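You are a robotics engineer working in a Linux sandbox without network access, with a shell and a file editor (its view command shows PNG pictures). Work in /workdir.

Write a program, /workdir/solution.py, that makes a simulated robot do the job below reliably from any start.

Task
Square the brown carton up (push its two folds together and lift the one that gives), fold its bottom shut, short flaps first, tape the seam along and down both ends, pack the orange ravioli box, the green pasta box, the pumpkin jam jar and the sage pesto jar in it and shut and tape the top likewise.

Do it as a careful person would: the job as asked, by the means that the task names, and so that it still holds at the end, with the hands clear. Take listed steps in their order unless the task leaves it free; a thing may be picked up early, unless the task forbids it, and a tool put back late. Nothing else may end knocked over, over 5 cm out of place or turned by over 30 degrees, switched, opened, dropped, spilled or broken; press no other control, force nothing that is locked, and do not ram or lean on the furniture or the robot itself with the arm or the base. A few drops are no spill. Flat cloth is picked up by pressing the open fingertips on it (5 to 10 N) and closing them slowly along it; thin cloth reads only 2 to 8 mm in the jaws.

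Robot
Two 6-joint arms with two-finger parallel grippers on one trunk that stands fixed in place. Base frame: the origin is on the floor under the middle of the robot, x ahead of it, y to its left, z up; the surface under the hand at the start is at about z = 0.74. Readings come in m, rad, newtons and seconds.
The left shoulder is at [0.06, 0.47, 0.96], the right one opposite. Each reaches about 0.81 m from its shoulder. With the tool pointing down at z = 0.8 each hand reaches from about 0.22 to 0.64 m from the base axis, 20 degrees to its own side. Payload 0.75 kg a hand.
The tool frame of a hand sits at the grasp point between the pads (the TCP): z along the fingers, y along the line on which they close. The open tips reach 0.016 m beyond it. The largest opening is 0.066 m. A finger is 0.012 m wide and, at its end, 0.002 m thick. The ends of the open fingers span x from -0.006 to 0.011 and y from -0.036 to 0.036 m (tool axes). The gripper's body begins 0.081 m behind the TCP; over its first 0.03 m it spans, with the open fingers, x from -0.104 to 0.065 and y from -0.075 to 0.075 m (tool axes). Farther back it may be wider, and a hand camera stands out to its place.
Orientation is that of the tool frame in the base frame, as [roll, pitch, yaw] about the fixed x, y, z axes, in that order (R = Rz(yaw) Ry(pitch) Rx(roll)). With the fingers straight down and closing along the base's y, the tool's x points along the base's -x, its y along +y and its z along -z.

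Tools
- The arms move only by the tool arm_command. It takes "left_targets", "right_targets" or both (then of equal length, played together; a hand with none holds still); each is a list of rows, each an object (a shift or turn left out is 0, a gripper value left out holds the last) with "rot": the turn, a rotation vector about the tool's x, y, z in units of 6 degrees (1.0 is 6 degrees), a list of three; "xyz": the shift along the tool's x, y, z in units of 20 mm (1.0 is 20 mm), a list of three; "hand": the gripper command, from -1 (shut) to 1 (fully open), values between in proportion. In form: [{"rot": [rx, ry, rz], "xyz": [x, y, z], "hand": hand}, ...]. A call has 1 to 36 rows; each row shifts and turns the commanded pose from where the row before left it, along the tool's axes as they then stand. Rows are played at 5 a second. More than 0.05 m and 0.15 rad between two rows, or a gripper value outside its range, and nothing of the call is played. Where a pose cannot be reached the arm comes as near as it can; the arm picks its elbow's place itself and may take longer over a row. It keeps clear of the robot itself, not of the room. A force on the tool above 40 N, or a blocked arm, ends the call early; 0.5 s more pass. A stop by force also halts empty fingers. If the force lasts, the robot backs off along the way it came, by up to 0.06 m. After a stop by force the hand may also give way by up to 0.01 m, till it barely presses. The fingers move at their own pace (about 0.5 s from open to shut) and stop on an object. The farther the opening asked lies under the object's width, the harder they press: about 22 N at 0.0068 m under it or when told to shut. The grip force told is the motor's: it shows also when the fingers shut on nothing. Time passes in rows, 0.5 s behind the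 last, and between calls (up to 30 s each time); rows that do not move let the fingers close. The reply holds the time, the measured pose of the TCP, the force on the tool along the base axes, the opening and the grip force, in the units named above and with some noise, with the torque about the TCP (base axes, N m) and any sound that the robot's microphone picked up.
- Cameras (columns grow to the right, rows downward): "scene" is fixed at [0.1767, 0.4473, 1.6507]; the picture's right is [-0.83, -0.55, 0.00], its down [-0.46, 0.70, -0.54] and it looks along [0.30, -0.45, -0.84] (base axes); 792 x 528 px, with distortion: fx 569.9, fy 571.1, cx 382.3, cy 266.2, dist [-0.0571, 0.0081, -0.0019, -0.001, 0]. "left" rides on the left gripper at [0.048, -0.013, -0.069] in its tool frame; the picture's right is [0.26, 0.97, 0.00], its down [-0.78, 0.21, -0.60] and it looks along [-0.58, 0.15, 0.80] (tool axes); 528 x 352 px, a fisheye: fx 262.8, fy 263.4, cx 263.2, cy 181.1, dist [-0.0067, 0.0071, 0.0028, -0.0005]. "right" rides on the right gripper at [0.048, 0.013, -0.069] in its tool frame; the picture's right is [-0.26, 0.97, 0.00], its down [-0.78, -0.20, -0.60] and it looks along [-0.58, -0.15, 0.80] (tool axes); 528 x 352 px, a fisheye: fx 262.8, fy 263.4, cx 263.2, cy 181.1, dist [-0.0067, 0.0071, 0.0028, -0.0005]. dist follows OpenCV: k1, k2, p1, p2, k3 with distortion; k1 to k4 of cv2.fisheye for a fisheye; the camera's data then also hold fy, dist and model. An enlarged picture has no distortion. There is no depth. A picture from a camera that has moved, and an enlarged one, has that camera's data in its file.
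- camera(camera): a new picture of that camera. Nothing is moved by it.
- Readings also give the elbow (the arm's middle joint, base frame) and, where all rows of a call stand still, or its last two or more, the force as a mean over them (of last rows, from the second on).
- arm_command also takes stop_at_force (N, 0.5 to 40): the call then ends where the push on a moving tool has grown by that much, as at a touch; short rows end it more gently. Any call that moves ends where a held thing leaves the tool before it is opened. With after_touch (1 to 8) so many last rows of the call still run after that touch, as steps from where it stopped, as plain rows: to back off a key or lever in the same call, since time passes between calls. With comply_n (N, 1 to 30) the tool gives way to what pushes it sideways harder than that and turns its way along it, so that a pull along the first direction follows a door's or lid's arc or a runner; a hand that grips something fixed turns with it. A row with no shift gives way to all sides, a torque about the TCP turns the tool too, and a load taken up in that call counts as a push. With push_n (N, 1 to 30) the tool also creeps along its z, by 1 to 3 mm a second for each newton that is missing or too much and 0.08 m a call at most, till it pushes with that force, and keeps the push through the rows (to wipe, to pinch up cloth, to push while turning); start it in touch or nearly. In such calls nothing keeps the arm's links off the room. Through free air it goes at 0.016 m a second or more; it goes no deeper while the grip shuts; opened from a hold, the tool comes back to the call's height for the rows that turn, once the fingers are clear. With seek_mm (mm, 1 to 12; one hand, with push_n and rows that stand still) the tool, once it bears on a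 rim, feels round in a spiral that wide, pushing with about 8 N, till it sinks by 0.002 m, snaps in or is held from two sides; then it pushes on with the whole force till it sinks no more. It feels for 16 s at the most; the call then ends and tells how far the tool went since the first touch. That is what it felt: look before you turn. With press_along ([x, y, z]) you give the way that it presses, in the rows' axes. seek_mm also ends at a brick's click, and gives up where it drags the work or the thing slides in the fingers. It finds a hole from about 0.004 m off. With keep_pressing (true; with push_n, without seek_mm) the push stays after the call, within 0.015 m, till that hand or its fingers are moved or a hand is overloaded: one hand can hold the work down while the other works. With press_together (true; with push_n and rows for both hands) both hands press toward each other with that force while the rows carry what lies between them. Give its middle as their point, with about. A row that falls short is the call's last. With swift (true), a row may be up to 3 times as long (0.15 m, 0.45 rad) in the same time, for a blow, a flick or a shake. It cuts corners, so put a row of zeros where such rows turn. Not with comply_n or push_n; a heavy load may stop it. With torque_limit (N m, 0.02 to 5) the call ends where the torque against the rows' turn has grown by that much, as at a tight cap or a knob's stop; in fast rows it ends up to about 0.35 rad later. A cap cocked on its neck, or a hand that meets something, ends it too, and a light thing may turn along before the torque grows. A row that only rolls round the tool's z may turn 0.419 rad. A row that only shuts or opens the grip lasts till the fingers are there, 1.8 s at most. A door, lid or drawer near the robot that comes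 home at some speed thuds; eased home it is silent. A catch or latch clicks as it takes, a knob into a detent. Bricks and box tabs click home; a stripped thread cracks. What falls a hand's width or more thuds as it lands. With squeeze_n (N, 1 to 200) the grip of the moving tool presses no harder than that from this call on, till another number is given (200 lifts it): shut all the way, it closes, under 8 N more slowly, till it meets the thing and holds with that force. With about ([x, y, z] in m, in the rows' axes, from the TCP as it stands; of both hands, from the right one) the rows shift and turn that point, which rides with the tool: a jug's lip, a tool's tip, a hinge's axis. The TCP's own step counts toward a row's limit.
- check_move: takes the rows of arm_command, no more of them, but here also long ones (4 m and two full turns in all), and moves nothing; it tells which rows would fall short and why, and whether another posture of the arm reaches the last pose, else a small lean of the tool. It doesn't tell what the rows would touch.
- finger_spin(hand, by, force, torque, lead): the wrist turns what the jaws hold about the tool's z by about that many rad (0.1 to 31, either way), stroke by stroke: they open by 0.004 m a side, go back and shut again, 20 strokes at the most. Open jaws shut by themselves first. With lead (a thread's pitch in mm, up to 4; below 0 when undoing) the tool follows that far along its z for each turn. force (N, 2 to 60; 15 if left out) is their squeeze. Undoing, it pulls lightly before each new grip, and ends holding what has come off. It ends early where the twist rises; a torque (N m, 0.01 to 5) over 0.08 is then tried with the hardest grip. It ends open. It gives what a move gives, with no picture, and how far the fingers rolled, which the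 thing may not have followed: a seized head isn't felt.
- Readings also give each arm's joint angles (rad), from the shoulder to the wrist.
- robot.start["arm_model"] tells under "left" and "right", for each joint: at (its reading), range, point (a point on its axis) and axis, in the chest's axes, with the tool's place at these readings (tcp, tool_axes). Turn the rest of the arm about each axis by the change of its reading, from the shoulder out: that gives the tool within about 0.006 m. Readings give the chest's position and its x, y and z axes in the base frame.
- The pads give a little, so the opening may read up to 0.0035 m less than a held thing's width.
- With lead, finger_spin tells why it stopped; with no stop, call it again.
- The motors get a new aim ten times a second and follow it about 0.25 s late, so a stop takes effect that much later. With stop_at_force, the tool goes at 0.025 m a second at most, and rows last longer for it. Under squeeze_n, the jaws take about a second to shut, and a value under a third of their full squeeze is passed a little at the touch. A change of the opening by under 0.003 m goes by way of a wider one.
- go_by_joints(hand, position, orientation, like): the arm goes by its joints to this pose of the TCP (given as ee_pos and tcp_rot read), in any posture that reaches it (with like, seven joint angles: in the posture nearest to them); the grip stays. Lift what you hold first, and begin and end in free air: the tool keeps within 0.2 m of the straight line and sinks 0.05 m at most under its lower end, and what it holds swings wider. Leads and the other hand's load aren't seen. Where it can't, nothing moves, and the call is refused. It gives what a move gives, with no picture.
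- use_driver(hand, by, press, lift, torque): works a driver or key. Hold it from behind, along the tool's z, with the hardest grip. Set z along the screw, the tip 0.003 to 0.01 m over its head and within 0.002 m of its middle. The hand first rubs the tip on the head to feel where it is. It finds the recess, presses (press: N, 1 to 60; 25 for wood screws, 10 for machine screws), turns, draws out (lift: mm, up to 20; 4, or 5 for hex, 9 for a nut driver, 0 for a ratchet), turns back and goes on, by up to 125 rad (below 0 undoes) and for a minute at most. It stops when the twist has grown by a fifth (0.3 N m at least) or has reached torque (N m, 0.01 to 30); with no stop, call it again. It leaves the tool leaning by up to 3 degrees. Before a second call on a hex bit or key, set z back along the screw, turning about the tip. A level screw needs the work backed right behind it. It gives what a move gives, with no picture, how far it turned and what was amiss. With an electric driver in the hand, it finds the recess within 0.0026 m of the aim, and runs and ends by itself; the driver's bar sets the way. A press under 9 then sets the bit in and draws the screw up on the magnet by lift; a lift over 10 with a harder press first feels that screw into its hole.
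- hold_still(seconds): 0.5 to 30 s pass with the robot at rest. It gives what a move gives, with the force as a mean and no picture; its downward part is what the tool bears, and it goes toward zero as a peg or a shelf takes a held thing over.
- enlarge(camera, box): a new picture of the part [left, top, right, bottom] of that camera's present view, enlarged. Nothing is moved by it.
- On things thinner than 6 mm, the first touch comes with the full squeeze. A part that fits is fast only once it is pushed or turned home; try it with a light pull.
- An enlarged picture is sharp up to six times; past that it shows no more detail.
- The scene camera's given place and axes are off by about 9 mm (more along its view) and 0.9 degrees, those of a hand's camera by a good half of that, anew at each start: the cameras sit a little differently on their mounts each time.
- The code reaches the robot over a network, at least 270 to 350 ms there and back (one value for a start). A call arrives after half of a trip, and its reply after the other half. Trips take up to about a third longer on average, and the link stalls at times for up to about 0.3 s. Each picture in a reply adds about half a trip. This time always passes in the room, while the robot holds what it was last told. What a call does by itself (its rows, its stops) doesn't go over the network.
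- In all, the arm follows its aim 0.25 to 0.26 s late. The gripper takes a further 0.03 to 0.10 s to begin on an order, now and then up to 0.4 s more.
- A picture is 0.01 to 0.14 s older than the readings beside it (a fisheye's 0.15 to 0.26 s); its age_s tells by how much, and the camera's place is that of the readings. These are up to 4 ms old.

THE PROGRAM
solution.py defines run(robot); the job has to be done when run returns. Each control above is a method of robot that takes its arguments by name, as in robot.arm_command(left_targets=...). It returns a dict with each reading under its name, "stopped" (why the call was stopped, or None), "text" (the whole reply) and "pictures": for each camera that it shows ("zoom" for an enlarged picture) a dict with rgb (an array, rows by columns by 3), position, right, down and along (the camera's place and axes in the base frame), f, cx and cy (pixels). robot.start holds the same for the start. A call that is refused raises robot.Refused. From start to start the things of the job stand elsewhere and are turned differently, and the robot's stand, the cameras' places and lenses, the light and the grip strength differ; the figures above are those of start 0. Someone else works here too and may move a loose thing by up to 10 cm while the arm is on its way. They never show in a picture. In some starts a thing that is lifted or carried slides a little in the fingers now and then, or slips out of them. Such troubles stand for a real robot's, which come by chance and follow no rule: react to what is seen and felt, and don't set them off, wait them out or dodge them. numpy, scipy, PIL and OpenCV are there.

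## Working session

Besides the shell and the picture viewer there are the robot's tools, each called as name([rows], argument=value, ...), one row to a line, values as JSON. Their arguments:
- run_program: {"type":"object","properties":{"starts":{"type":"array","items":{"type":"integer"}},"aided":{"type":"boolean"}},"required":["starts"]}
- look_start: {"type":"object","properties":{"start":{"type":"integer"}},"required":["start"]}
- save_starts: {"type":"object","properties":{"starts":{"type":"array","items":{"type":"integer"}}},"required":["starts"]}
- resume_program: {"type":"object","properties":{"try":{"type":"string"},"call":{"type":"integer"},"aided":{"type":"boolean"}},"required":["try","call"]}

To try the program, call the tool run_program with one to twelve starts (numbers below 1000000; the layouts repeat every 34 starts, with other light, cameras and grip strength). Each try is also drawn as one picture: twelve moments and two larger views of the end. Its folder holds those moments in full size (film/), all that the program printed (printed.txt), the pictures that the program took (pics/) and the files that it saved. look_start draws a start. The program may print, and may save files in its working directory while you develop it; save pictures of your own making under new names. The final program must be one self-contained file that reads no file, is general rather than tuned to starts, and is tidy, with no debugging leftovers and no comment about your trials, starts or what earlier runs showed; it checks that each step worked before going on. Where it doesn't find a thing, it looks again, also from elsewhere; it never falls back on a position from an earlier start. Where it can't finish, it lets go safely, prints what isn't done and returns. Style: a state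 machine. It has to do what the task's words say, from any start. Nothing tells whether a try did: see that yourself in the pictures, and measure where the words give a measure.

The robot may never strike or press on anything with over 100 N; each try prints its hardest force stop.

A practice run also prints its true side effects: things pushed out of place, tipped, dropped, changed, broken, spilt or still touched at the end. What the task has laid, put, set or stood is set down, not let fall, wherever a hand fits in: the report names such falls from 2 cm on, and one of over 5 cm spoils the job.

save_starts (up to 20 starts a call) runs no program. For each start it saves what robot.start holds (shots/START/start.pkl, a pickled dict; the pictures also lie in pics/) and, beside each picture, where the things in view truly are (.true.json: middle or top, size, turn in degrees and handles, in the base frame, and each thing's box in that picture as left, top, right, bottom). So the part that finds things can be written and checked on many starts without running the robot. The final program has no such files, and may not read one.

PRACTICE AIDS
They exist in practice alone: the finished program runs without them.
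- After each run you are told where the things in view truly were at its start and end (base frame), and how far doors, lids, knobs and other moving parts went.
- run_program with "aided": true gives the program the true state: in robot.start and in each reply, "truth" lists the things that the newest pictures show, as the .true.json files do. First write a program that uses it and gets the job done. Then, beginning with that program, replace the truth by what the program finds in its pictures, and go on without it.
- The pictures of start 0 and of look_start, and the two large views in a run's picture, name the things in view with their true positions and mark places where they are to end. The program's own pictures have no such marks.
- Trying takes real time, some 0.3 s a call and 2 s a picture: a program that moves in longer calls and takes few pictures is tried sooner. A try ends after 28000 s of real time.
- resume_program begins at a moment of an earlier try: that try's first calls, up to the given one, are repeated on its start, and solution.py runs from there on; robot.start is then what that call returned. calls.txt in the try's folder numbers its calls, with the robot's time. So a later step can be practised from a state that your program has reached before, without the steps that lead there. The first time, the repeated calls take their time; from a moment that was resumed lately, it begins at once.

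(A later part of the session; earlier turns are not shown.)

```bash
cd /workdir; wc -l src/*.py dev/*.py; cat src/a_base.py
```

```text
   503 src/a_base.py
   408 src/b_eyes.py
   115 src/b_look.py
   177 src/c_moves.py
   692 src/d_job.py
    89 dev/aid.py
    15 dev/e1.py
     7 dev/e10.py
    34 dev/e11.py
     8 dev/e12.py
    15 dev/e13.py
    24 dev/e14.py
     4 dev/e15.py
    19 dev/e16.py
    13 dev/e17.py
     9 dev/e18.py
     8 dev/e19.py
    15 dev/e2.py
    10 dev/e20.py
    17 dev/e21.py
    15 dev/e3.py
    11 dev/e4.py
    15 dev/e5.py
    10 dev/e6.py
    20 dev/e7.py
    40 dev/e8.py
    22 dev/e9.py
     5 dev/ed.py
    27 dev/erect.py
    52 dev/fake.py
    24 dev/fake_eyes.py
    53 dev/flap.py
    23 dev/gun.py
    10 dev/gunlog.py
    25 dev/gunpose.py
    15 dev/index.py
    23 dev/lay.py
     6 dev/lib.py
   196 dev/lib0.py
    11 dev/log.py
    11 dev/mont.py
    14 dev/ortho.py
    15 dev/pics.py
    15 dev/rake.py
    31 dev/reachflip.py
    21 dev/reachflip2.py
    13 dev/reachgun.py
    13 dev/reachtape.py
    17 dev/relay.py
    11 dev/spot.py
    49 dev/truth_eyes.py
    22 dev/x1.py
    14 dev/x2.py
    44 dev/x3.py
  3075 total
"""Erect a flat carton, tape its bottom, pack four goods into it and tape its top.

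The file has four parts: geometry, the arms, the eyes, and the job's state machine.
Lengths are in metres and forces in newtons; joint angles are in radians, all others in degrees.
"""
import cv2
import numpy as np
from scipy.linalg import block_diag
from scipy.optimize import least_squares
from scipy.spatial.transform import Rotation

# ------------------------------------------------------------------------------------ geometry

X, Y, Z = np.eye(3)
NONE = np.zeros(3)
TABLE = 0.74
BOARD = 0.008                               # the gift board's thickness

LENGTH, WIDTH, HEIGHT, FLAP, CARD = 0.22, 0.15, 0.101, 0.075, 0.0035
LYING = TABLE + WIDTH / 2 + CARD            # height of the carton's middle: on a long wall,
ON_FLAPS = TABLE + FLAP + HEIGHT / 2        # on its open top flaps,
UPRIGHT = TABLE + CARD + HEIGHT / 2         # on its shut bottom


class Trouble(Exception):
    """A step did not work."""


def sin(degrees):
    return np.sin(np.radians(degrees))


def cos(degrees):
    return np.cos(np.radians(degrees))


def norm(vector):
    return np.linalg.norm(vector, axis=-1)


def unit(vector):
    return np.asarray(vector, float) / norm(vector)


def level(vector):
    return np.array([vector[0], vector[1], 0.0])


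def at_height(point, z):
    return np.array([point[0], point[1], z])


def heading(vector):
    return np.degrees(np.arctan2(vector[1], vector[0]))


def wrap(angle, period=360):
    return (angle + period / 2) % period - period / 2


def mix(a, b, s):
    return a + (b - a) * s


def ramp(s, begin, end):
    """0 up to begin, 1 from end on, linear between."""
    return float(np.clip((s - begin) / (end - begin), 0, 1))


def rotation(vector):
    return cv2.Rodrigues(np.asarray(vector, float))[0]


def turn(axis, degrees):
    return rotation(unit(axis) * np.radians(degrees))


def turn_between(a, b):
    """Rotation vector, in the axes a, that takes them to the axes b."""
    return Rotation.from_matrix(a.T @ b).as_rotvec()


def tool_axes(along, camera_side):
    along = unit(along)
    x = unit(camera_side - along * (along @ camera_side))
    return np.column_stack([x, np.cross(along, x), along])


def leaning(side, degrees):
    """Tool axes with the wrist leant from upright toward side, the camera under it."""
    return tool_axes(-Z * cos(degrees) - side * sin(degrees), side * cos(degrees) - Z * sin(degrees))


class Place:
    """Middle and heading of a thing: u is its level axis at that heading, v the one to its left."""

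    def __init__(self, middle, yaw):
        self.middle = np.array(middle, float)
        self.yaw = float(yaw)
        self.axes = turn(Z, yaw)
        self.u, self.v = self.axes[:, 0], self.axes[:, 1]

    @property
    def values(self):
        return np.array([*self.middle[:2], self.yaw])

    def point(self, u=0.0, v=0.0, up=0.0):
        return self.middle + self.axes @ [u, v, up]

    def local(self, point):
        return (point - self.middle) @ self.axes

    def at(self, place):
        return Place(at_height(place.middle, self.middle[2]), place.yaw)

    def toward(self, other, s):
        return Place(mix(self.middle, other.middle, s), mix(self.yaw, other.yaw, s))

    def near(self, other, distance, degrees):
        return norm(level(self.middle - other.middle)) < distance and abs(self.yaw - other.yaw) < degrees


class Carton(Place):
    """The carton: v runs along its seam. A flap's angle is 0 when it stands up and 90 when it is shut.

    Its stance is the height of its middle: LYING, ON_FLAPS or UPRIGHT. Its corner is 2 when it is flat and 90 when it
    is square. The flaps are the upper ones, in the order near, far, left, right.
    """

    def __init__(self, place, stance, corner=90.0, flaps=(0, 0, 0, 0)):
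        super().__init__(at_height(place.middle, stance), place.yaw)
        self.stance, self.corner, self.flaps = stance, corner, np.array(flaps, float)

    @property
    def values(self):
        return np.array([*self.middle[:2], self.yaw, self.corner, *self.flaps])

    def at(self, place):
        return Carton(place, self.stance, self.corner, self.flaps)

    def long_wall(self, side):
        """The middle of the far (1) or the near (-1) wall."""
        return Place(self.point(side * WIDTH / 2 * sin(self.corner), -side * WIDTH / 2 * cos(self.corner)), self.yaw)

    def toward(self, other, s):
        return Carton(super().toward(other, s), self.stance, mix(self.corner, other.corner, s), self.flaps)


class Good(Place):
    """A thing to be packed, of a size along its own axes."""

    def __init__(self, name, middle, yaw):
        super().__init__(middle, yaw)
        self.name, self.round = name, "jar" in name
        self.size = np.array([0.05, 0.05, 0.048] if self.round else [0.11, 0.052, 0.04])

    def at(self, place):
        return Good(self.name, at_height(place.middle, self.middle[2]), place.yaw)

    def standing(self, board):
        """The good at the height of what is under it."""
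        on_board = np.all(np.abs(board.local(self.middle)[:2]) < [0.1, 0.15])
        return Good(self.name, at_height(self.middle, TABLE + BOARD * on_board + self.size[2] / 2), self.yaw)


# ---------------------------------------------------------------------------------------- arms

TIP = np.array([0, 0, 0.016])               # the fingertips, in the tool's axes
OPEN = 0.066
WRIST = 0.1997                              # from the wrist to the TCP
FOREARM = 0.3
LONGEST = 0.58                              # from the shoulder to the wrist, short of a straight arm
LEAST_BEND = 0.16
UPPER_ARM = np.array([0.06, 0, 0.3])
LOW = np.array([-3.054, -1.815, 0.035, -3.054, -1.8326, -3.054])
HIGH = np.array([3.054, 1.2217, 3.107, 3.054, 2.199, 3.054])
STIFFNESS = np.array([170, 265, 227, 75, 37, 15.0])                 # N m for each radian of lag
FRICTION = np.array([0.003, 0.015, 0.008, 0.003, 0.005, 0.005])     # lag of a moving joint
FLANGE = turn(Y, -90) @ np.diag([-1.0, 1, -1])
FAST, EASY, SLOW = 0.04, 0.018, 0.007       # paces: the way made in one row


class Aim:
    """Where a hand's working point is to be, how the tool is turned, the force to put out, and the opening."""

    def __init__(self, point, axes, force=NONE, opening=None):
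        self.point, self.axes, self.force = np.array(point, float), axes, np.array(force, float)
        self.opening = opening

    def moved(self, shift, force=NONE):
        return Aim(self.point + shift, self.axes, force, self.opening)

    def opened(self, opening):
        return Aim(self.point, self.axes, self.force, opening)

    def toward(self, other, s):
        axes = self.axes @ rotation(turn_between(self.axes, other.axes) * s)
        return Aim(mix(self.point, other.point, s), axes, mix(self.force, other.force, s), other.opening)


class Arm:
    """One arm: its kinematics, its readings, and what it was last told."""

    def __init__(self, name):
        self.name = name
        self.side = 1 if name == "left" else -1
        self.shoulder = np.array([0.06, 0.47 * self.side, 0.96])
        self.work = TIP                     # the point that aims refer to, in the tool's axes
        self.sag = np.zeros(6)              # lag of the joints that is not friction
        self.drag = np.zeros(6)             # the way each joint last moved, -1 to 1

    def read(self, reply):
        self.tcp = np.array(reply[self.name + "_ee_pos"])
        self.axes = Rotation.from_euler("xyz", reply[self.name + "_tcp_rot"]).as_matrix()
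        self.joints = np.delete(reply[self.name + "_joint angles"], 2)
        self.force = np.array(reply[self.name + "_force"])
        self.opening = reply[self.name + "_grip_width"]

    @property
    def point(self):
        return self.tcp + self.axes @ self.work

    def restart(self):
        """Take the measured pose as the commanded one, as the robot does after a stop."""
        self.sent = (self.tcp, self.axes)
        self.planned = self.joints
        self.aim = Aim(self.point, self.axes)

    def work_at(self, point):
        self.aim = self.aim.moved(self.aim.axes @ (point - self.work), self.aim.force)
        self.work = point

    def chain(self, q):
        """TCP, tool axes, elbow, wrist and the six joint axes at the joint angles q."""
        base = rotation(-self.side * q[0] * Z)
        elbow = self.shoulder + base @ rotation(q[1] * Y) @ UPPER_ARM
        fore = base @ rotation((q[1] + q[2] - np.pi / 2) * Y)
        wrist = elbow + FOREARM * fore[:, 0]
        rolled = fore @ rotation(-self.side * q[3] * X)
        axes = rolled @ rotation(q[4] * Y) @ rotation(-self.side * q[5] * X) @ FLANGE
        hinges = [-self.side * Z, base[:, 1], base[:, 1], -self.side * fore[:, 0], rolled[:, 1],
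                  -self.side * axes[:, 2]]
        return wrist + WRIST * axes[:, 2], axes, elbow, wrist, hinges

    def aim_at(self, q):
        tcp, axes = self.chain(q)[:2]
        return Aim(tcp + axes @ self.work, axes)

    def to_wrist(self, aim):
        return aim.point - aim.axes @ (self.work + WRIST * Z) - self.shoulder

    def stretch(self, aim):
        """Distance of the wrist from the shoulder."""
        return norm(self.to_wrist(aim))

    def forearm(self, aim):
        """The first three joints' angles for an aim, and the forearm's axes."""
        wrist = self.to_wrist(aim)
        upper = norm(UPPER_ARM)
        span = min(norm(wrist), upper + FOREARM - 0.006)
        azimuth = np.arctan2(wrist[1], wrist[0])
        rise = np.arctan2(wrist[2], norm(wrist[:2]))
        up = rise + np.arccos((upper ** 2 + span ** 2 - FOREARM ** 2) / (2 * upper * span))
        shoulder = np.pi / 2 - up - np.arctan2(UPPER_ARM[0], UPPER_ARM[2])
        pitch = np.arctan2(upper * np.sin(up) - span * np.sin(rise), span * np.cos(rise) - upper * np.cos(up))
        return ([-self.side * azimuth, shoulder, pitch - shoulder + np.pi / 2],
                rotation(azimuth * Z) @ rotation(pitch * Y))

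    def eased(self, aim):
        """The aim with the hand leant just so far that neither the elbow nor the wrist is straight."""
        for _ in range(40):
            wrist, fore = self.to_wrist(aim), self.forearm(aim)[1]
            hand = aim.axes[:, 2] @ fore
            if norm(wrist) > LONGEST:
                hinge = np.cross(aim.point - self.shoulder, wrist)
            elif norm(hand[1:]) < LEAST_BEND:
                hinge = np.copysign(1, hand[1]) * fore[:, 2]
            else:
                break
            aim = Aim(aim.point, turn(hinge, 1) @ aim.axes, aim.force, aim.opening)
        return aim

    def postures(self, aim):
        """The joint angles for an aim, with the wrist bent either way."""
        aim = self.eased(aim)
        joints, fore = self.forearm(aim)
        hand = fore.T @ aim.axes @ FLANGE.T
        twist, roll = np.arctan2(hand[1, 0], -hand[2, 0]), np.arctan2(hand[0, 1], hand[0, 2])
        bend = np.arccos(np.clip(hand[0, 0], -1, 1))
        return [np.array([*joints, -self.side * wrap(twist + flip, 2 * np.pi), sign * bend,
                          -self.side * wrap(roll + flip, 2 * np.pi)]) for flip, sign in ((0, 1), (np.pi, -1))]

    def solve(self, aim, near):
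        both = [near + wrap(q - near, 2 * np.pi) for q in self.postures(aim)]
        return min(both, key=lambda q: np.abs(q - near).sum())

    def track(self, aims, q):
        """Joint angles along a row of aims, beginning near q."""
        path = []
        for aim in aims:
            q = self.solve(aim, q)
            path.append(q)

    def room(self, aims, q=None):
        """How far a row of aims keeps the arm from its joints' ends, from straight joints and from its own base."""
        path = self.track(aims, self.postures(aims[0])[0] if q is None else q)
        wrists = np.array([self.to_wrist(aim) for aim in aims])
        return min((path - LOW).min(), (HIGH - path).min(), np.abs(path[:, 4]).min() - 0.2,
                   3 * (norm(wrists[:, :2]).min() - 0.12), 4 * (0.62 - norm(wrists).max()))

    def entry(self, aims):
        """The posture at the first aim from which the others can be followed, the usual one if it will do."""
        usual, flipped = self.postures(aims[0])
        return flipped if min(self.room(aims, flipped), 0.05) > self.room(aims, usual) + 0.1 else usual

    def jacobian(self, q):
        """How the working point shifts and the tool turns with each joint."""
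        tcp, axes, elbow, wrist, hinges = self.chain(q)
        levers = tcp + axes @ self.work - np.array([self.shoulder, self.shoulder, elbow, wrist, wrist, wrist])
        return np.hstack([np.cross(hinges, levers), hinges]).T

    def row(self, q, aim):
        """The next row toward the joint angles q, led by the arm's lag and by the force of the aim."""
        self.drag = np.clip(self.drag + (q - self.planned) / 0.004, -1, 1)
        self.planned, self.aim = q, aim
        led = q + self.sag + FRICTION * self.drag + aim.force @ self.jacobian(q)[:3] / STIFFNESS
        tcp, axes = self.chain(np.clip(led, LOW + 0.01, HIGH - 0.01))[:2]
        shift, spin = self.sent[1].T @ (tcp - self.sent[0]), turn_between(self.sent[1], axes)
        share = 1 / max(1, norm(shift) / 0.049, norm(spin) / 0.148)
        self.sent = (self.sent[0] + self.sent[1] @ shift * share, self.sent[1] @ rotation(spin * share))
        row = {"xyz": (shift * share / 0.02).tolist(), "rot": (np.degrees(spin * share) / 6).tolist()}
        if aim.opening is not None:
            row["hand"] = float(np.clip(2 * aim.opening / OPEN - 1, -1, 1))
        return row

    def adopt_wrist(self):
        """Near a straight wrist the robot may bend it the other way than planned."""
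        if abs(self.joints[3] - self.planned[3]) > np.pi / 2:
            self.planned = self.solve(self.aim, self.joints)
            self.sag[3:] = 0

    def learn(self, gain):
        """Lead the joints further by what the arm fell short of its plan, but not along the force it puts out."""
        goal, weights = self.aim_at(self.planned), np.array([1, 1, 1, 0.2, 0.2, 0.2])
        push = self.aim.force / max(norm(self.aim.force), 1)
        short = goal.point - self.point
        miss = weights * np.concatenate([short - push * (push @ short), self.axes @ turn_between(self.axes, goal.axes)])
        slope = weights[:, None] * self.jacobian(self.planned)
        step = np.linalg.solve(slope.T @ slope + 0.02 ** 2 * np.eye(6), slope.T @ miss)
        self.sag = np.clip(self.sag + gain * step, -0.1, 0.1)


class Rig:
    """Both arms, moved along paths. Where a pair is taken it is (left, right), None for a hand at rest."""

    def __init__(self, robot):
        self.robot = robot
        self.arms = self.left, self.right = Arm("left"), Arm("right")
        self.sounds = ""
        for arm in self.arms:
            arm.read(robot.start)
            arm.restart()

    def call(self, control, **arguments):
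        reply = getattr(self.robot, control)(**arguments)
        if "left_ee_pos" in reply:
            for arm in self.arms:
                arm.read(reply)
        self.sounds += "".join(line for line in reply["text"].splitlines() if line.startswith("heard"))
        return reply

    def wait(self, seconds):
        parts = int(np.ceil(seconds / 30))
        for _ in range(parts):
            self.call("hold_still", seconds=max(0.5, seconds / parts))

    @staticmethod
    def smoothed(paths):
        """The paths with rows added where a joint would turn too fast."""
        joints = {arm: np.array([arm.planned] + [q for q, _ in path]) for arm, path in paths.items()}
        largest = np.max([np.abs(np.diff(q, axis=0)).max(axis=1) for q in joints.values()], axis=0)
        parts = np.maximum(1, np.ceil(largest / 0.17)).astype(int)
        return {arm: [(mix(q[k], q[k + 1], (part + 1) / count), paths[arm][k][1])
                      for k, count in enumerate(parts) for part in range(count)] for arm, q in joints.items()}

    def play(self, paths, learn=0.0, **options):
        """Play rows of (joint angles, aim) for the arms in paths; False if the robot stopped early."""
        paths = self.smoothed(paths)
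        for first in range(0, max(map(len, paths.values())), 36):
            targets = {arm.name + "_targets": [arm.row(*step) for step in path[first:first + 36]]
                       for arm, path in paths.items()}
            reply = self.call("arm_command", **targets, **options)
            if reply["stopped"] or "out of reach" in reply["text"]:
                for arm in paths:
                    arm.restart()
                return False
        for arm in paths:
            arm.adopt_wrist()
            arm.learn(learn)
        return True

    @staticmethod
    def timing(path, pace):
        """The values of s at which to take rows from path(s), a pair of aims for s from 0 to 1."""
        marks = np.linspace(0, 1, 25)
        pairs = [path(s) for s in marks]
        costs = [max(max(norm(b.point - a.point) + norm(b.force - a.force) * 0.0012,
                         norm(turn_between(a.axes, b.axes)) * max(0.2, pace / 0.13))
                     for a, b in zip(*two) if a) for two in zip(pairs, pairs[1:])]
        spent = np.concatenate([[0], np.cumsum(costs) + 1e-9 * marks[1:]])
        return np.interp(np.linspace(0, spent[-1], max(2, int(np.ceil(spent[-1] / pace))) + 1)[1:], spent, marks)

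    def follow(self, path, pace=EASY, **options):
        """Move along path(s), a pair of aims for s from 0 to 1."""
        pairs = [path(s) for s in self.timing(path, pace)]
        return self.play({arm: list(zip(arm.track(aims, arm.planned), aims))
                          for arm, aims in zip(self.arms, zip(*pairs)) if aims[0]}, **options)

    def insist(self, path, parts, pace=EASY, learn=0.7, **options):
        """Follow a path in parts, leading the arms further after each by what a load held them back."""
        return all(self.follow(lambda s: path((part + s) / parts), pace, learn=learn, **options)
                   for part in range(parts))

    def go(self, *pairs, pace=EASY, **options):
        """Move in straight lines through pairs of aims."""
        stops = [[arm.aim if aim else None for arm, aim in zip(self.arms, pairs[0])], *pairs]

        def path(s):
            leg = min(int(s * len(pairs)), len(pairs) - 1)
            return [a and a.toward(b, s * len(pairs) - leg) for a, b in zip(stops[leg], stops[leg + 1])]
        return self.follow(path, pace, **options)

    def travel(self, *pairs, **options):
        """Move through free air. A stop may be a false reading, a second one is not."""
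        if not (self.go(*pairs, **options) or self.go(pairs[-1], **{**options, "pace": SLOW})):
            raise Trouble("something is in a hand's way")

    def reach(self, *pairs, within=0.003, **options):
        """Move through free air, and make up for what is missing at the end."""
        self.travel(*pairs, learn=1.0, **options)
        for _ in range(2):
            if any(aim and norm(arm.point - aim.point) > within for arm, aim in zip(self.arms, pairs[-1])):
                self.travel(pairs[-1], learn=0.7)

    def bear(self, pair, force, depth=0.024):
        """Lower the hands from a pair of aims till each reads an upward force; False if one finds nothing."""
        pair = [aim and aim.moved(NONE, aim.force + Z * (5.5 - force)) for aim in pair]
        for _ in np.arange(0, depth, 0.003):
            if not self.go(pair, pace=SLOW):
                return True
            pair = [aim.moved(-0.003 * Z, aim.force) if aim and arm.force[2] < force else None
                    for arm, aim in zip(self.arms, pair)]
            if not any(pair):
                return True
        return False

    def swing(self, postures, openings=(None, None)):
        """Move through free air by the joints, to a pair of postures."""
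        for arm, q in zip(self.arms, postures):
            if q is not None and q[4] * arm.planned[4] < 0:
                self.flip_wrist(arm, q)
        moves = [(arm, arm.planned, q, opening) for arm, q, opening in zip(self.arms, postures, openings)
                 if q is not None]
        marks = self.timing(lambda s: [arm.aim_at(mix(begin, end, s)) for arm, begin, end, _ in moves], FAST)
        return self.play({arm: [(q, arm.aim_at(q).opened(opening)) for q in mix(begin, end, marks[:, None])]
                          for arm, begin, end, opening in moves}, learn=1.0)

    def flip_wrist(self, arm, q):
        """Bend the wrist the other way, on the way to a posture or, failing that, farther off to the arm's own side."""
        aside = Aim([0.33, 0.3 * arm.side, 1.08], arm.aim.axes)
        for attempt in range(3):
            goal = q if attempt < 2 else min(arm.postures(aside), key=lambda other: -other[4] * q[4])
            tcp, axes = arm.chain(goal)[:2]
            try:
                self.call("go_by_joints", hand=arm.name, position=tcp.tolist(), like=np.insert(goal, 2, 0).tolist(),
                          orientation=Rotation.from_matrix(axes).as_euler("xyz").tolist())
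            except self.robot.Refused:
                self.go(self.only(arm, aside), pace=FAST, learn=1.0)
                continue
            arm.restart()
            arm.sent = (tcp, axes)
            return
        raise Trouble("a wrist cannot be turned round")

    def only(self, arm, aim):
        return [aim if other is arm else None for other in self.arms]

    def enter(self, *pairs):
        """Swing to the first of some pairs of aims, in postures from which the others can be followed."""
        postures = [arm.entry(aims) if aims[0] else None for arm, aims in zip(self.arms, zip(*pairs))]
        if not any(self.swing(postures, [aim and aim.opening for aim in pairs[0]]) for _ in range(2)):
            raise Trouble("something is in an arm's way")

    def grip(self, arm, opening, rows=4, **options):
        return self.play({arm: [(arm.planned, arm.aim.opened(opening))] * rows}, **options)

    def rise(self, z, arms=None):
        """Lift the hands straight up till their working points are no lower than z."""
        pair = [arm.aim.moved(Z * (z - arm.aim.point[2])) if arm in (arms or self.arms) and arm.aim.point[2] < z - 0.005
                else None for arm in self.arms]
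        if any(pair):
            self.travel(pair, pace=FAST, learn=1.0)
```

```bash
cd /workdir; cat src/b_eyes.py
```

```text
# ---------------------------------------------------------------------------------------- eyes

CLEAR = 1.03                                # fingertips this high pass over everything on the table
CAMERA_DOUBT = np.array([0.04, 0.028, 0.042, 0.004, 0.004, 0.004])    # of a camera's turn and shift, in the tool's axes
POSTURE_DOUBT = np.array([0.006, 0.006, 0.006, 0.0015, 0.0015, 0.002])  # what of these changes from look to look
ELSEWHERE = [NONE, 0.02 * X, 0.1 * Y, -0.1 * Y, 0.1 * X, -0.06 * X]     # where to look for a thing, from where it is expected


def lens(arm):
    """The place of a hand's camera, in the tool's axes."""
    return np.array([0.048, -0.013 * arm.side, -0.069])


def viewing(arm, target, distance):
    """The hand's camera on a target, which then shows in the part of the picture that the fingers leave free."""
    side = unit(level(arm.shoulder - target))

    def aim(lean):
        axes = leaning(side, lean)
        camera = target - distance * axes @ [-0.33, 0.08 * arm.side, 0.94]
        return Aim(camera + axes @ (arm.work - lens(arm)), axes, opening=OPEN)
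    return aim(max(range(-10, 41, 2), key=lambda lean: min(arm.room([aim(lean)]), 0.3) - 0.001 * abs(lean - 15)))


def over(layer, threshold, width=0.05):
    """1 where a layer is well over a threshold, -1 where it is well under it."""
    return np.clip((layer - threshold) / width, -1, 1)


def solved(misses, first):
    """The values, near the first ones, at which some misses in pixels vanish."""
    return least_squares(lambda values: np.append(misses(values), values - first), first, x_scale=0.01).x


class View:
    """A hand camera's picture. The camera's pose is read from the motors; its error is a turn and a shift."""

    def __init__(self, arm, picture, mount=NONE):
        self.arm = arm
        self.focal, self.centre = np.array([picture["f"], picture["fy"]]), np.array([picture["cx"], picture["cy"]])
        self.bending = [*picture["dist"][::-1], 1]
        self.position = picture["position"] + arm.axes @ mount
        self.axes = np.column_stack([picture[name] for name in ("right", "down", "along")])
        self.error = np.zeros(6)
        logs = np.log(cv2.GaussianBlur(picture["rgb"].astype(np.float32), (0, 0), 0.9) + 6)
        self.light = logs.mean(axis=2)
        self.warm, self.green = logs[..., 0] - logs[..., 2], logs[..., 1] - (logs[..., 0] + logs[..., 2]) / 2
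        dark = (self.light < np.percentile(self.light, 85) - 0.75) & (self.warm < 0.4) & (self.green < 0.12)
        self.clear = cv2.dilate(cv2.erode(dark.astype(np.uint8), np.ones((5, 5))), np.ones((11, 11))) == 0
        self.clear &= ~self.cover(finger_shape(arm.opening).placed(arm.axes, arm.tcp), margin=4)
        slopes = sum((cv2.Sobel(layer, -1, 1, 0) + 1j * cv2.Sobel(layer, -1, 0, 1)) ** 2 / 64
                     for layer in (self.light, 1.5 * self.warm, 2 * self.green))
        self.slopes = slopes / (np.abs(slopes) + 0.03 ** 2)     # the edges' direction, doubled, as complex numbers

    def without(self, shapes, margin):
        """The pixels in which neither the robot nor one of some shapes shows."""
        return self.clear & ~np.any([self.cover(shape, margin=margin) for shape in shapes], axis=0)

    def focus(self, name, table, others):
        """Get ready to look for a thing, but not where other shapes are."""
        self.free = self.without(others, 2)
        self.edges, self.tint = self.free * self.slopes, self.free * self.colour(name, table)

    def project(self, points, change=0.0):
        error = self.error + change
        local = (points - self.position - error[3:]) @ (rotation(error[:3]) @ self.axes)
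        radius = norm(local[..., :2]) + 1e-9
        angle = np.arctan2(radius, local[..., 2])
        return self.centre + self.focal * local[..., :2] * (angle * np.polyval(self.bending, angle ** 2) / radius)[..., None]

    @staticmethod
    def sample(layer, pixels):
        x, y = np.moveaxis(np.rint(pixels).astype(int), -1, 0)
        inside = (x >= 0) & (x < layer.shape[1]) & (y >= 0) & (y < layer.shape[0])
        return layer[y * inside, x * inside] * inside

    def cover(self, shape, shrink=1, margin=0):
        """The pixels that a shape covers."""
        mask = np.zeros(np.array(self.light.shape) // shrink, np.uint8)
        for rim in self.project(points_on(sides(shape.faces), np.arange(4) / 4)).reshape(-1, 16, 2):
            cv2.fillPoly(mask, [np.rint(((rim + 0.5) / shrink - 0.5) * 8).astype(np.int32)], 1, shift=3)
        return cv2.dilate(mask, np.ones((2 * margin + 1,) * 2)) > 0

    def trace(self, shape):
        """Which points on a shape's lines are in sight; their pixels, their normals and the length each stands for."""
        points, faces, camera = points_on(shape.lines), shape.faces, self.position + self.error[3:]
        spans = faces[:, [1, 3]] - faces[:, :1]
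        frames = np.linalg.inv(np.concatenate([spans, np.cross(spans[:, :1], spans[:, 1:])], axis=1))
        eye, rays = (camera - faces[:, :1]) @ frames, (points - camera) @ frames
        share = -eye[..., 2] / (rays[..., 2] + 1e-12)
        across = np.maximum(*[np.abs(eye[..., k] + share * rays[..., k] - 0.5) for k in (0, 1)])
        seen = ~((share > 0) & (share < 0.996) & (across < 0.52)).any(axis=0)
        pixels = self.project(points[seen])
        steps = (self.project(points_on(shape.lines, STATIONS + 0.1 / len(STATIONS))[seen]) - pixels) * 10
        lengths = norm(steps) + 1e-9
        spots, along = pixels @ [1, 1j], steps @ [1, 1j] / lengths
        apart, crossing = (spots[:, None] - spots) * along.conj(), (along[:, None] * along.conj()).imag
        doubles = (np.abs(apart.imag) < 2.5) & (np.abs(apart.real) <= lengths / 2) & (np.abs(crossing) < 0.3)
        return seen, pixels, steps[:, ::-1] * [1, -1] / lengths[:, None], lengths / doubles.sum(axis=1)

    def anchor(self, shape):
        """What tells, for a shape that has moved, where the middle of the part is that now shows."""
        seen, pixels, _, lengths = self.trace(shape)
        weights = np.full(len(seen), 1e-6)
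        weights[seen] += lengths * self.sample(self.free, pixels)
        return lambda moved: weights @ points_on(moved.lines) / weights.sum()

    def profile(self, pixels, normals, offsets):
        """How well the picture's edges lie across the normals at offsets from the pixels, from -1 to 1."""
        found = self.sample(self.edges, pixels[:, None] + offsets[:, None] * normals[:, None])
        return (found * (normals @ [1, -1j])[:, None] ** 2).real

    def support(self, shape):
        """The length of a shape's lines that lies on edges, and the length that is free to be seen."""
        _, pixels, normals, lengths = self.trace(shape)
        return lengths @ self.profile(pixels, normals, np.arange(-1, 2)).max(axis=1), lengths @ self.sample(self.free, pixels)

    def coarse(self, reach):
        """Edges and tint at a third of the size, with a margin."""
        layers = cv2.GaussianBlur(np.dstack([self.edges.real, self.edges.imag, 0.4 * self.tint]).astype(np.float32), (0, 0), 2)
        small = cv2.resize(layers, np.array(self.tint.shape[::-1]) // 3, interpolation=cv2.INTER_AREA)
        return np.pad(small, ((reach, reach), (reach, reach), (0, 0)))

    def best_shift(self, shape, layers, reach):
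        """How well a shape fits at best when it is shifted in the picture, and that shift."""
        _, pixels, normals, lengths = self.trace(shape)
        cover = self.cover(shape, 3)
        marks = np.zeros(cover.shape, complex)
        x, y = np.rint((pixels + 0.5) / 3 - 0.5).astype(int).T
        inside = (x >= 0) & (x < cover.shape[1]) & (y >= 0) & (y < cover.shape[0])
        np.add.at(marks, (y[inside], x[inside]), (lengths * (normals @ [1, 1j]) ** 2)[inside])
        left, top, width, height = cv2.boundingRect(cover.astype(np.uint8))
        if not width:
            return 0.0, np.zeros(2)
        pattern = np.dstack([marks.real, marks.imag, cover])[top:top + height, left:left + width].astype(np.float32)
        window = layers[top:top + height + 2 * reach, left:left + width + 2 * reach]
        _, best, _, where = cv2.minMaxLoc(cv2.matchTemplate(window, pattern, cv2.TM_CCORR))
        return best, 3.0 * (np.array(where) - reach)

    def table_warmth(self, *shapes):
        """The colour of the table around some shapes."""
        grid = self.project(np.array([[x, y, TABLE] for x in np.arange(0.3, 0.66, 0.01) for y in np.arange(-0.6, 0.3, 0.01)]))
        bare = self.without(shapes, 7) & (self.warm > 0.2) & (self.warm < 0.8)
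        return np.median(self.sample(self.warm + 0.1 * self.light, grid)[self.sample(bare, grid)])

    def colour(self, name, table):
        """1 where the picture has the colour of a thing, -1 where it has not, 0 where that cannot be told."""
        warm, green, more = self.warm, self.green, self.warm + 0.1 * self.light - table
        if name == "carton":
            return over(more, 0.055, 0.04) * (more < 0.75)
        if name == "board":
            cold = -warm - 0.2 * self.light
            return np.where((more > 0.5) | (green > 0.18), 0.5, over(cold, np.percentile(cold[self.clear], 98) - 0.09))
        if name == "gun":
            return over(-green, 0.1)
        if name == "tape":
            return over(more, 0.45, 0.15)
        if "orange" in name:
            return np.minimum(over(more, 0.35, 0.1), over(green, 0.05))
        if "green" in name:
            return over(green - 0.25 * warm, 0.12)
        return np.maximum(over(green, 0.15), over(more, 0.35, 0.1)) * (self.light < np.log(225))

    def finger_shift(self, light):
        """How far the camera sits from its given place on the hand, as told by where the open fingers are dark."""
        arm = self.arm
        tips = arm.tcp + np.array([[0.0055, side * 0.0335, 0.016] for side in (1, -1)]) @ arm.axes.T
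        roots = tips + np.array([[0.012, side * 0.008, -0.03] for side in (1, -1)]) @ arm.axes.T
        dark, found = np.argwhere(light < np.percentile(light, 85) - 0.9)[:, ::-1], []
        for tip, root in zip(self.project(tips), self.project(roots)):
            near = np.vstack([dark[norm(dark - tip) < 45], root])
            found.append(near[np.argsort(near @ (tip - root))[-4:]].mean(axis=0))
        return solved(lambda shift: self.project(tips, np.append(NONE, arm.axes @ shift)) - found, NONE)


class Sight:
    """Views taken together, with the errors that their cameras are expected to have, and the covariance of those."""

    def __init__(self, views, errors, doubt):
        self.views, self.expected, self.doubt = views, errors, doubt
        self.errors = errors

    @property
    def errors(self):
        return np.ravel([view.error for view in self.views])

    @errors.setter
    def errors(self, errors):
        for view, error in zip(self.views, np.reshape(errors, (-1, 6))):
            view.error = error

    def search(self, shape, options, reach):
        """The best of some values for shape(values), with the first two changed so that it falls on its image."""
        self.errors = self.expected
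        layers = [view.coarse(reach) for view in self.views]
        fits = [[view.best_shift(option, coarse, reach) for view, coarse in zip(self.views, layers)] for option in map(shape, options)]
        values, fit = max(zip(options, fits), key=lambda pair: sum(score for score, _ in pair[1]))
        anchors = [view.anchor(shape(values)) for view in self.views]
        pixels = [view.project(anchor(shape(values))) + shift for view, anchor, (_, shift) in zip(self.views, anchors, fit)]

        def misses(two):
            moved = shape([*two, *values[2:]])
            return [view.project(anchor(moved)) - pixel for view, anchor, pixel in zip(self.views, anchors, pixels)]
        values = np.array([*solved(misses, values[:2]), *values[2:]])
        for view, anchor, pixel in zip(self.views, anchors, pixels):
            point = anchor(shape(values))
            view.error = view.error + np.append(solved(lambda spin: view.project(point, np.append(spin, NONE)) - pixel, NONE), NONE)
        return values

    def align(self, shape, guess, spread, blurs):
        """Draw the lines of shape(values), and the cameras with them, onto the edges in the pictures."""
        values, count = np.array(guess, float), len(guess)
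        prior = block_diag(np.diag(1 / np.square(spread)), np.linalg.inv(self.doubt))
        for blur in blurs:
            now = shape(values)
            points = points_on(now.lines)
            moved = np.array([points_on(shape(values + step).lines) for step in np.diag(spread) * 1e-3])
            normal, pull = prior.copy(), prior @ np.concatenate([guess - values, self.expected - self.errors])
            for k, view in enumerate(self.views):
                seen, pixels, normals, lengths = view.trace(now)
                offsets = np.arange(-2.5, 2.51, 0.25) * blur
                votes = np.maximum(view.profile(pixels, normals, offsets), 0) ** 3 * np.exp(-0.5 * (offsets / blur) ** 2)
                total = votes.sum(axis=1) + 1e-9
                miss, weight = 1.4 * votes @ offsets / total, total / (total + 1) * lengths / (30 * blur)
                slopes = np.zeros((len(prior), len(pixels), 2))
                slopes[:count] = (view.project(moved[:, seen]) - pixels) / (1e-3 * np.array(spread))[:, None, None]
                slopes[count + 6 * k:][:6] = [(view.project(points[seen], step) - pixels) / 1e-5 for step in 1e-5 * np.eye(6)]
                slopes = (slopes * normals).sum(axis=-1)
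                normal += slopes * weight @ slopes.T
                pull += slopes * weight @ miss
            step = np.linalg.solve(normal, pull)
            values, self.errors = values + step[:count], self.errors + step[count:]
        self.left_doubt = np.linalg.inv(normal)[count:, count:]
        return values

    def merit(self, shape):
        """How well a shape's lines and its cover agree with the pictures."""
        return sum(np.dot(view.support(shape), [1, -0.65]) + 0.03 * np.maximum(view.tint[view.cover(shape)], -0.25).sum()
                   for view in self.views)

    def shows(self, shape, edges=0.45, colour=0.3):
        """Whether enough of a shape's lines lie on edges, and enough of its cover has its colour, in every view."""
        for view in self.views:
            found, length = view.support(shape)
            tint = view.tint[view.cover(shape) & view.free]
            if length < 50 or found < edges * length or tint.sum() < colour * tint.size:
                return False
        return True

    def locate(self, shape, guess, yaws, reach):
        """The x, y and yaw of a rigid shape, tried at yaws from a guess and within a reach in the pictures; or None."""
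        values = self.search(shape, [np.add(guess, [0, 0, yaw]) for yaw in yaws], reach)
        values = self.search(shape, [values + [0, 0, yaw] for yaw in ((-6, 0, 6) if len(yaws) > 1 else (0,))], 8)
        values = self.align(shape, values, [0.02, 0.02, 10], [4, 3, 3, 2, 2, 1.5, 1.5, 1, 1])
        return values if self.shows(shape(values)) else None

    def locate_carton(self, guess, yaws, corners):
        """The carton that fits best, tried at yaws and corners from a guess; or None."""
        shape, standing = carton_shape(guess.stance), guess.stance != LYING
        loose = [flap for flap in (2, 3, 0, 1) if standing and (flap < 2 or guess.flaps[:2].max() < 45)]
        spread = [0.05, 0.05, 15, 10, *[8 if flap in loose else 1 for flap in range(4)]]
        first = self.search(shape, [guess.values + yaw * np.eye(8)[2] for yaw in yaws], 30)
        fits = []
        for corner in corners:
            values = self.search(shape, [np.array([*first[:2], first[2] + yaw, corner, *first[4:]]) for yaw in (-12, -6, 0, 6, 12)], 20)
            values = self.align(shape, values, spread, [4, 4, 3, 3, 2, 2, 1.5])
            fits.append((self.merit(shape(values)), values, self.errors))
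        _, values, self.errors = max(fits, key=lambda fit: fit[0])
        for blurs in ([3, 2, 2, 1.5], [2, 1.5, 1.5, 1.2, 1, 1, 1]):
            for flap in loose:
                options = [np.where(np.arange(8) == 4 + flap, angle, values) for angle in range(-100, 101, 5)]
                values = max(options, key=lambda option: self.merit(shape(option)) - 0.4 * abs(option[4 + flap] - guess.flaps[flap]))
            values = self.align(shape, values, spread, blurs)
        return Carton(Place([*values[:2], 0], values[2]), guess.stance, max(2, values[3]), values[4:]) if self.shows(shape(values)) else None


class Eyes:
    """Finds things with the hand cameras, and learns as it goes by how much these are off their readings."""

    def __init__(self, rig):
        self.rig = rig
        self.errors, self.doubt = np.zeros(12), np.diag(np.tile(CAMERA_DOUBT, 2) ** 2)
        self.tables = {}                                # the table's colour in each camera
        self.mounts = {"left": NONE, "right": NONE}     # how far each camera sits from its given place on the hand

    def calibrate(self):
        """Tell the cameras' places from the fingers, which alone stay dark over changing backgrounds."""
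        arms = self.rig.arms
        rounds = [[View(arm, self.rig.robot.start["pictures"][arm.name]) for arm in arms]]
        rounds += [self.look(arms, np.array([x, y, TABLE]), 0.52).views for x, y in ((0.5, -0.05), (0.48, -0.3), (0.38, -0.18))]
        for arm, views in zip(arms, zip(*rounds)):
            self.mounts[arm.name] = views[-1].finger_shift(np.max([view.light for view in views], axis=0))
            self.tables[arm.name] = views[-1].table_warmth()

    def view(self, arm):
        return View(arm, self.rig.call("camera", camera=arm.name)["pictures"][arm.name], self.mounts[arm.name])

    @staticmethod
    def link(arms):
        """What takes both cameras' errors, in their tools' axes, to those of some arms in the base's axes."""
        return np.vstack([np.kron([[arm.side > 0, arm.side < 0]], block_diag(arm.axes, arm.axes)) for arm in arms])

    def sight(self, arms, slack=1):
        link = self.link(arms)
        return Sight([self.view(arm) for arm in arms], link @ self.errors,
                     link @ self.doubt @ link.T + np.diag(np.tile(slack * POSTURE_DOUBT, len(arms)) ** 2))

    def look(self, arms, target, distance):
        """Point the cameras of some arms at a target."""
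        rig = self.rig
        rig.rise(CLEAR, arms)
        rig.enter([viewing(arm, target, distance) if arm in arms else None for arm in rig.arms])
        return self.sight(arms)

    def close_look(self, arm):
        """A look from where a hand is. What it finds is placed as that hand has to be told, but for the height."""
        spin = level(self.link([arm]) @ self.errors)
        return Sight([self.view(arm)], np.append(spin, np.cross(spin, arm.axes @ lens(arm))),
                     np.diag(np.square([0.015, 0.015, 0.001, 0.0003, 0.0003, 0.006])))

    def tinted(self, sight, name, *others):
        sight.errors = sight.expected
        for view in sight.views:
            view.focus(name, self.tables[view.arm.name], others)
        return sight

    def learn(self, sight):
        """Take in what a sight has shown of its cameras' errors."""
        gain = self.doubt @ self.link([view.arm for view in sight.views]).T @ np.linalg.inv(sight.doubt)
        self.errors = self.errors + gain @ (sight.errors - sight.expected)
        self.doubt = self.doubt + gain @ (sight.left_doubt - sight.doubt) @ gain.T + 0.1 * np.diag(np.tile(POSTURE_DOUBT, 2) ** 2)

    def find(self, what, arms, guess, distance, locate):
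        """Look for a thing with locate(sight, guess), also from elsewhere, and once more if it shows off to a side."""
        for aside in ELSEWHERE:
            aim = guess.at(Place(guess.middle + aside, guess.yaw))
            for again in (False, True):
                sight = self.look(arms, aim.middle, distance)
                found = locate(sight, aim)
                if found is None:
                    break
                if again or norm(level(found.middle - aim.middle)) < 0.06:
                    return found, sight
                aim = found
        raise Trouble(f"the {what} is not to be seen")

    def carton(self, guess, arms=None, yaws=range(-20, 21, 10), corners=None):
        """The carton, which is expected to be about as guessed."""
        shape = carton_shape(guess.stance)

        def locate(sight, aim):
            for view in sight.views:
                self.tables[view.arm.name] = view.table_warmth(shape(aim.values))
            return self.tinted(sight, "carton").locate_carton(aim, yaws, corners or guess.corner + np.array([-12, 0, 12]))
        box, sight = self.find("carton", arms or self.rig.arms, guess, 0.52 if guess.corner < 40 else 0.42, locate)
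        self.learn(sight)
        return box

    def rigid(self, sight, name, shape, guess, yaws, reach, *others):
        """A rigid thing that is known by its colour, or None."""
        values = self.tinted(sight, name, *others).locate(shape, guess.values[:3], yaws, reach)
        return None if values is None else guess.at(Place([*values[:2], 0], values[2]))

    def board(self, names):
        """The board, and the goods on it: two boxes, then two jars, of which the second is the greener one."""
        def locate(sight, aim):
            board, view = self.rigid(sight, "board", BOARD_SHAPE, aim, range(-90, 90, 10), 35), sight.views[0]
            goods.clear()
            for name in names if board else ():
                good = self.good_in(sight, Good(name, board.middle, 0).standing(board), 90, map(good_solid, goods))
                if good is None:
                    return None
                goods.append(good)
            if board and np.less(*[(view.green - 0.25 * view.warm)[view.cover(good_solid(jar))].mean() for jar in goods[:1:-1]]):
                goods[2:] = goods[2].at(goods[3]), goods[3].at(goods[2])
            return board
        goods = []
        board = self.find("board with its goods", [self.rig.left], Place([0.44, 0.2, TABLE], 0), 0.48, locate)[0]
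        return board, {good.name: good for good in goods}

    def gun(self, guess):
        return self.find("tape gun", [self.rig.right], guess, 0.4,
                         lambda sight, aim: self.rigid(sight, "gun", GUN_SHAPE, aim, range(-60, 61, 10), 40))[0]

    def good_in(self, sight, guess, turns, others):
        shape = good_shape(guess, sight.views[0].position)
        return self.rigid(sight, guess.name, shape, guess, [0] if guess.round else range(-turns, turns + 1, 10), 45, *others)

    def good(self, guess, others):
        """A good, wherever the shapes of other things are not."""
        return self.find(guess.name, [self.rig.left], guess, 0.42, lambda sight, aim: self.good_in(sight, aim, 90, others))[0]

    def roller(self, box, along):
        """Where the left hand's camera sees the tape gun's roller, which is about so far along the seam; or None."""
        right, sight = self.rig.right, self.sight([self.rig.left], 2)
        seen = self.rigid(sight, "carton", stiff_carton_shape(box), box, [0], 12)
        if seen is None:
            return None
        sight = Sight(sight.views, sight.errors, 1e-10 * np.eye(6))
        across, along, up = box.local(right.point)
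        axes = right.axes @ HELD_GUN
        tape = tape_shape((sight.views[0].position - right.point) @ axes)
        values = self.tinted(sight, "tape").locate(
            lambda values: tape.placed(turn(box.v, values[2]) @ axes, seen.point(values[0], along, values[1])), [across, up, 0], [-8, 0, 8], 15)
        self.dbg = sight, seen, values is not None and tape.placed(turn(box.v, values[2]) @ axes, seen.point(values[0], along, values[1]))
        return None if values is None else box.point(values[0], along, values[1])
```

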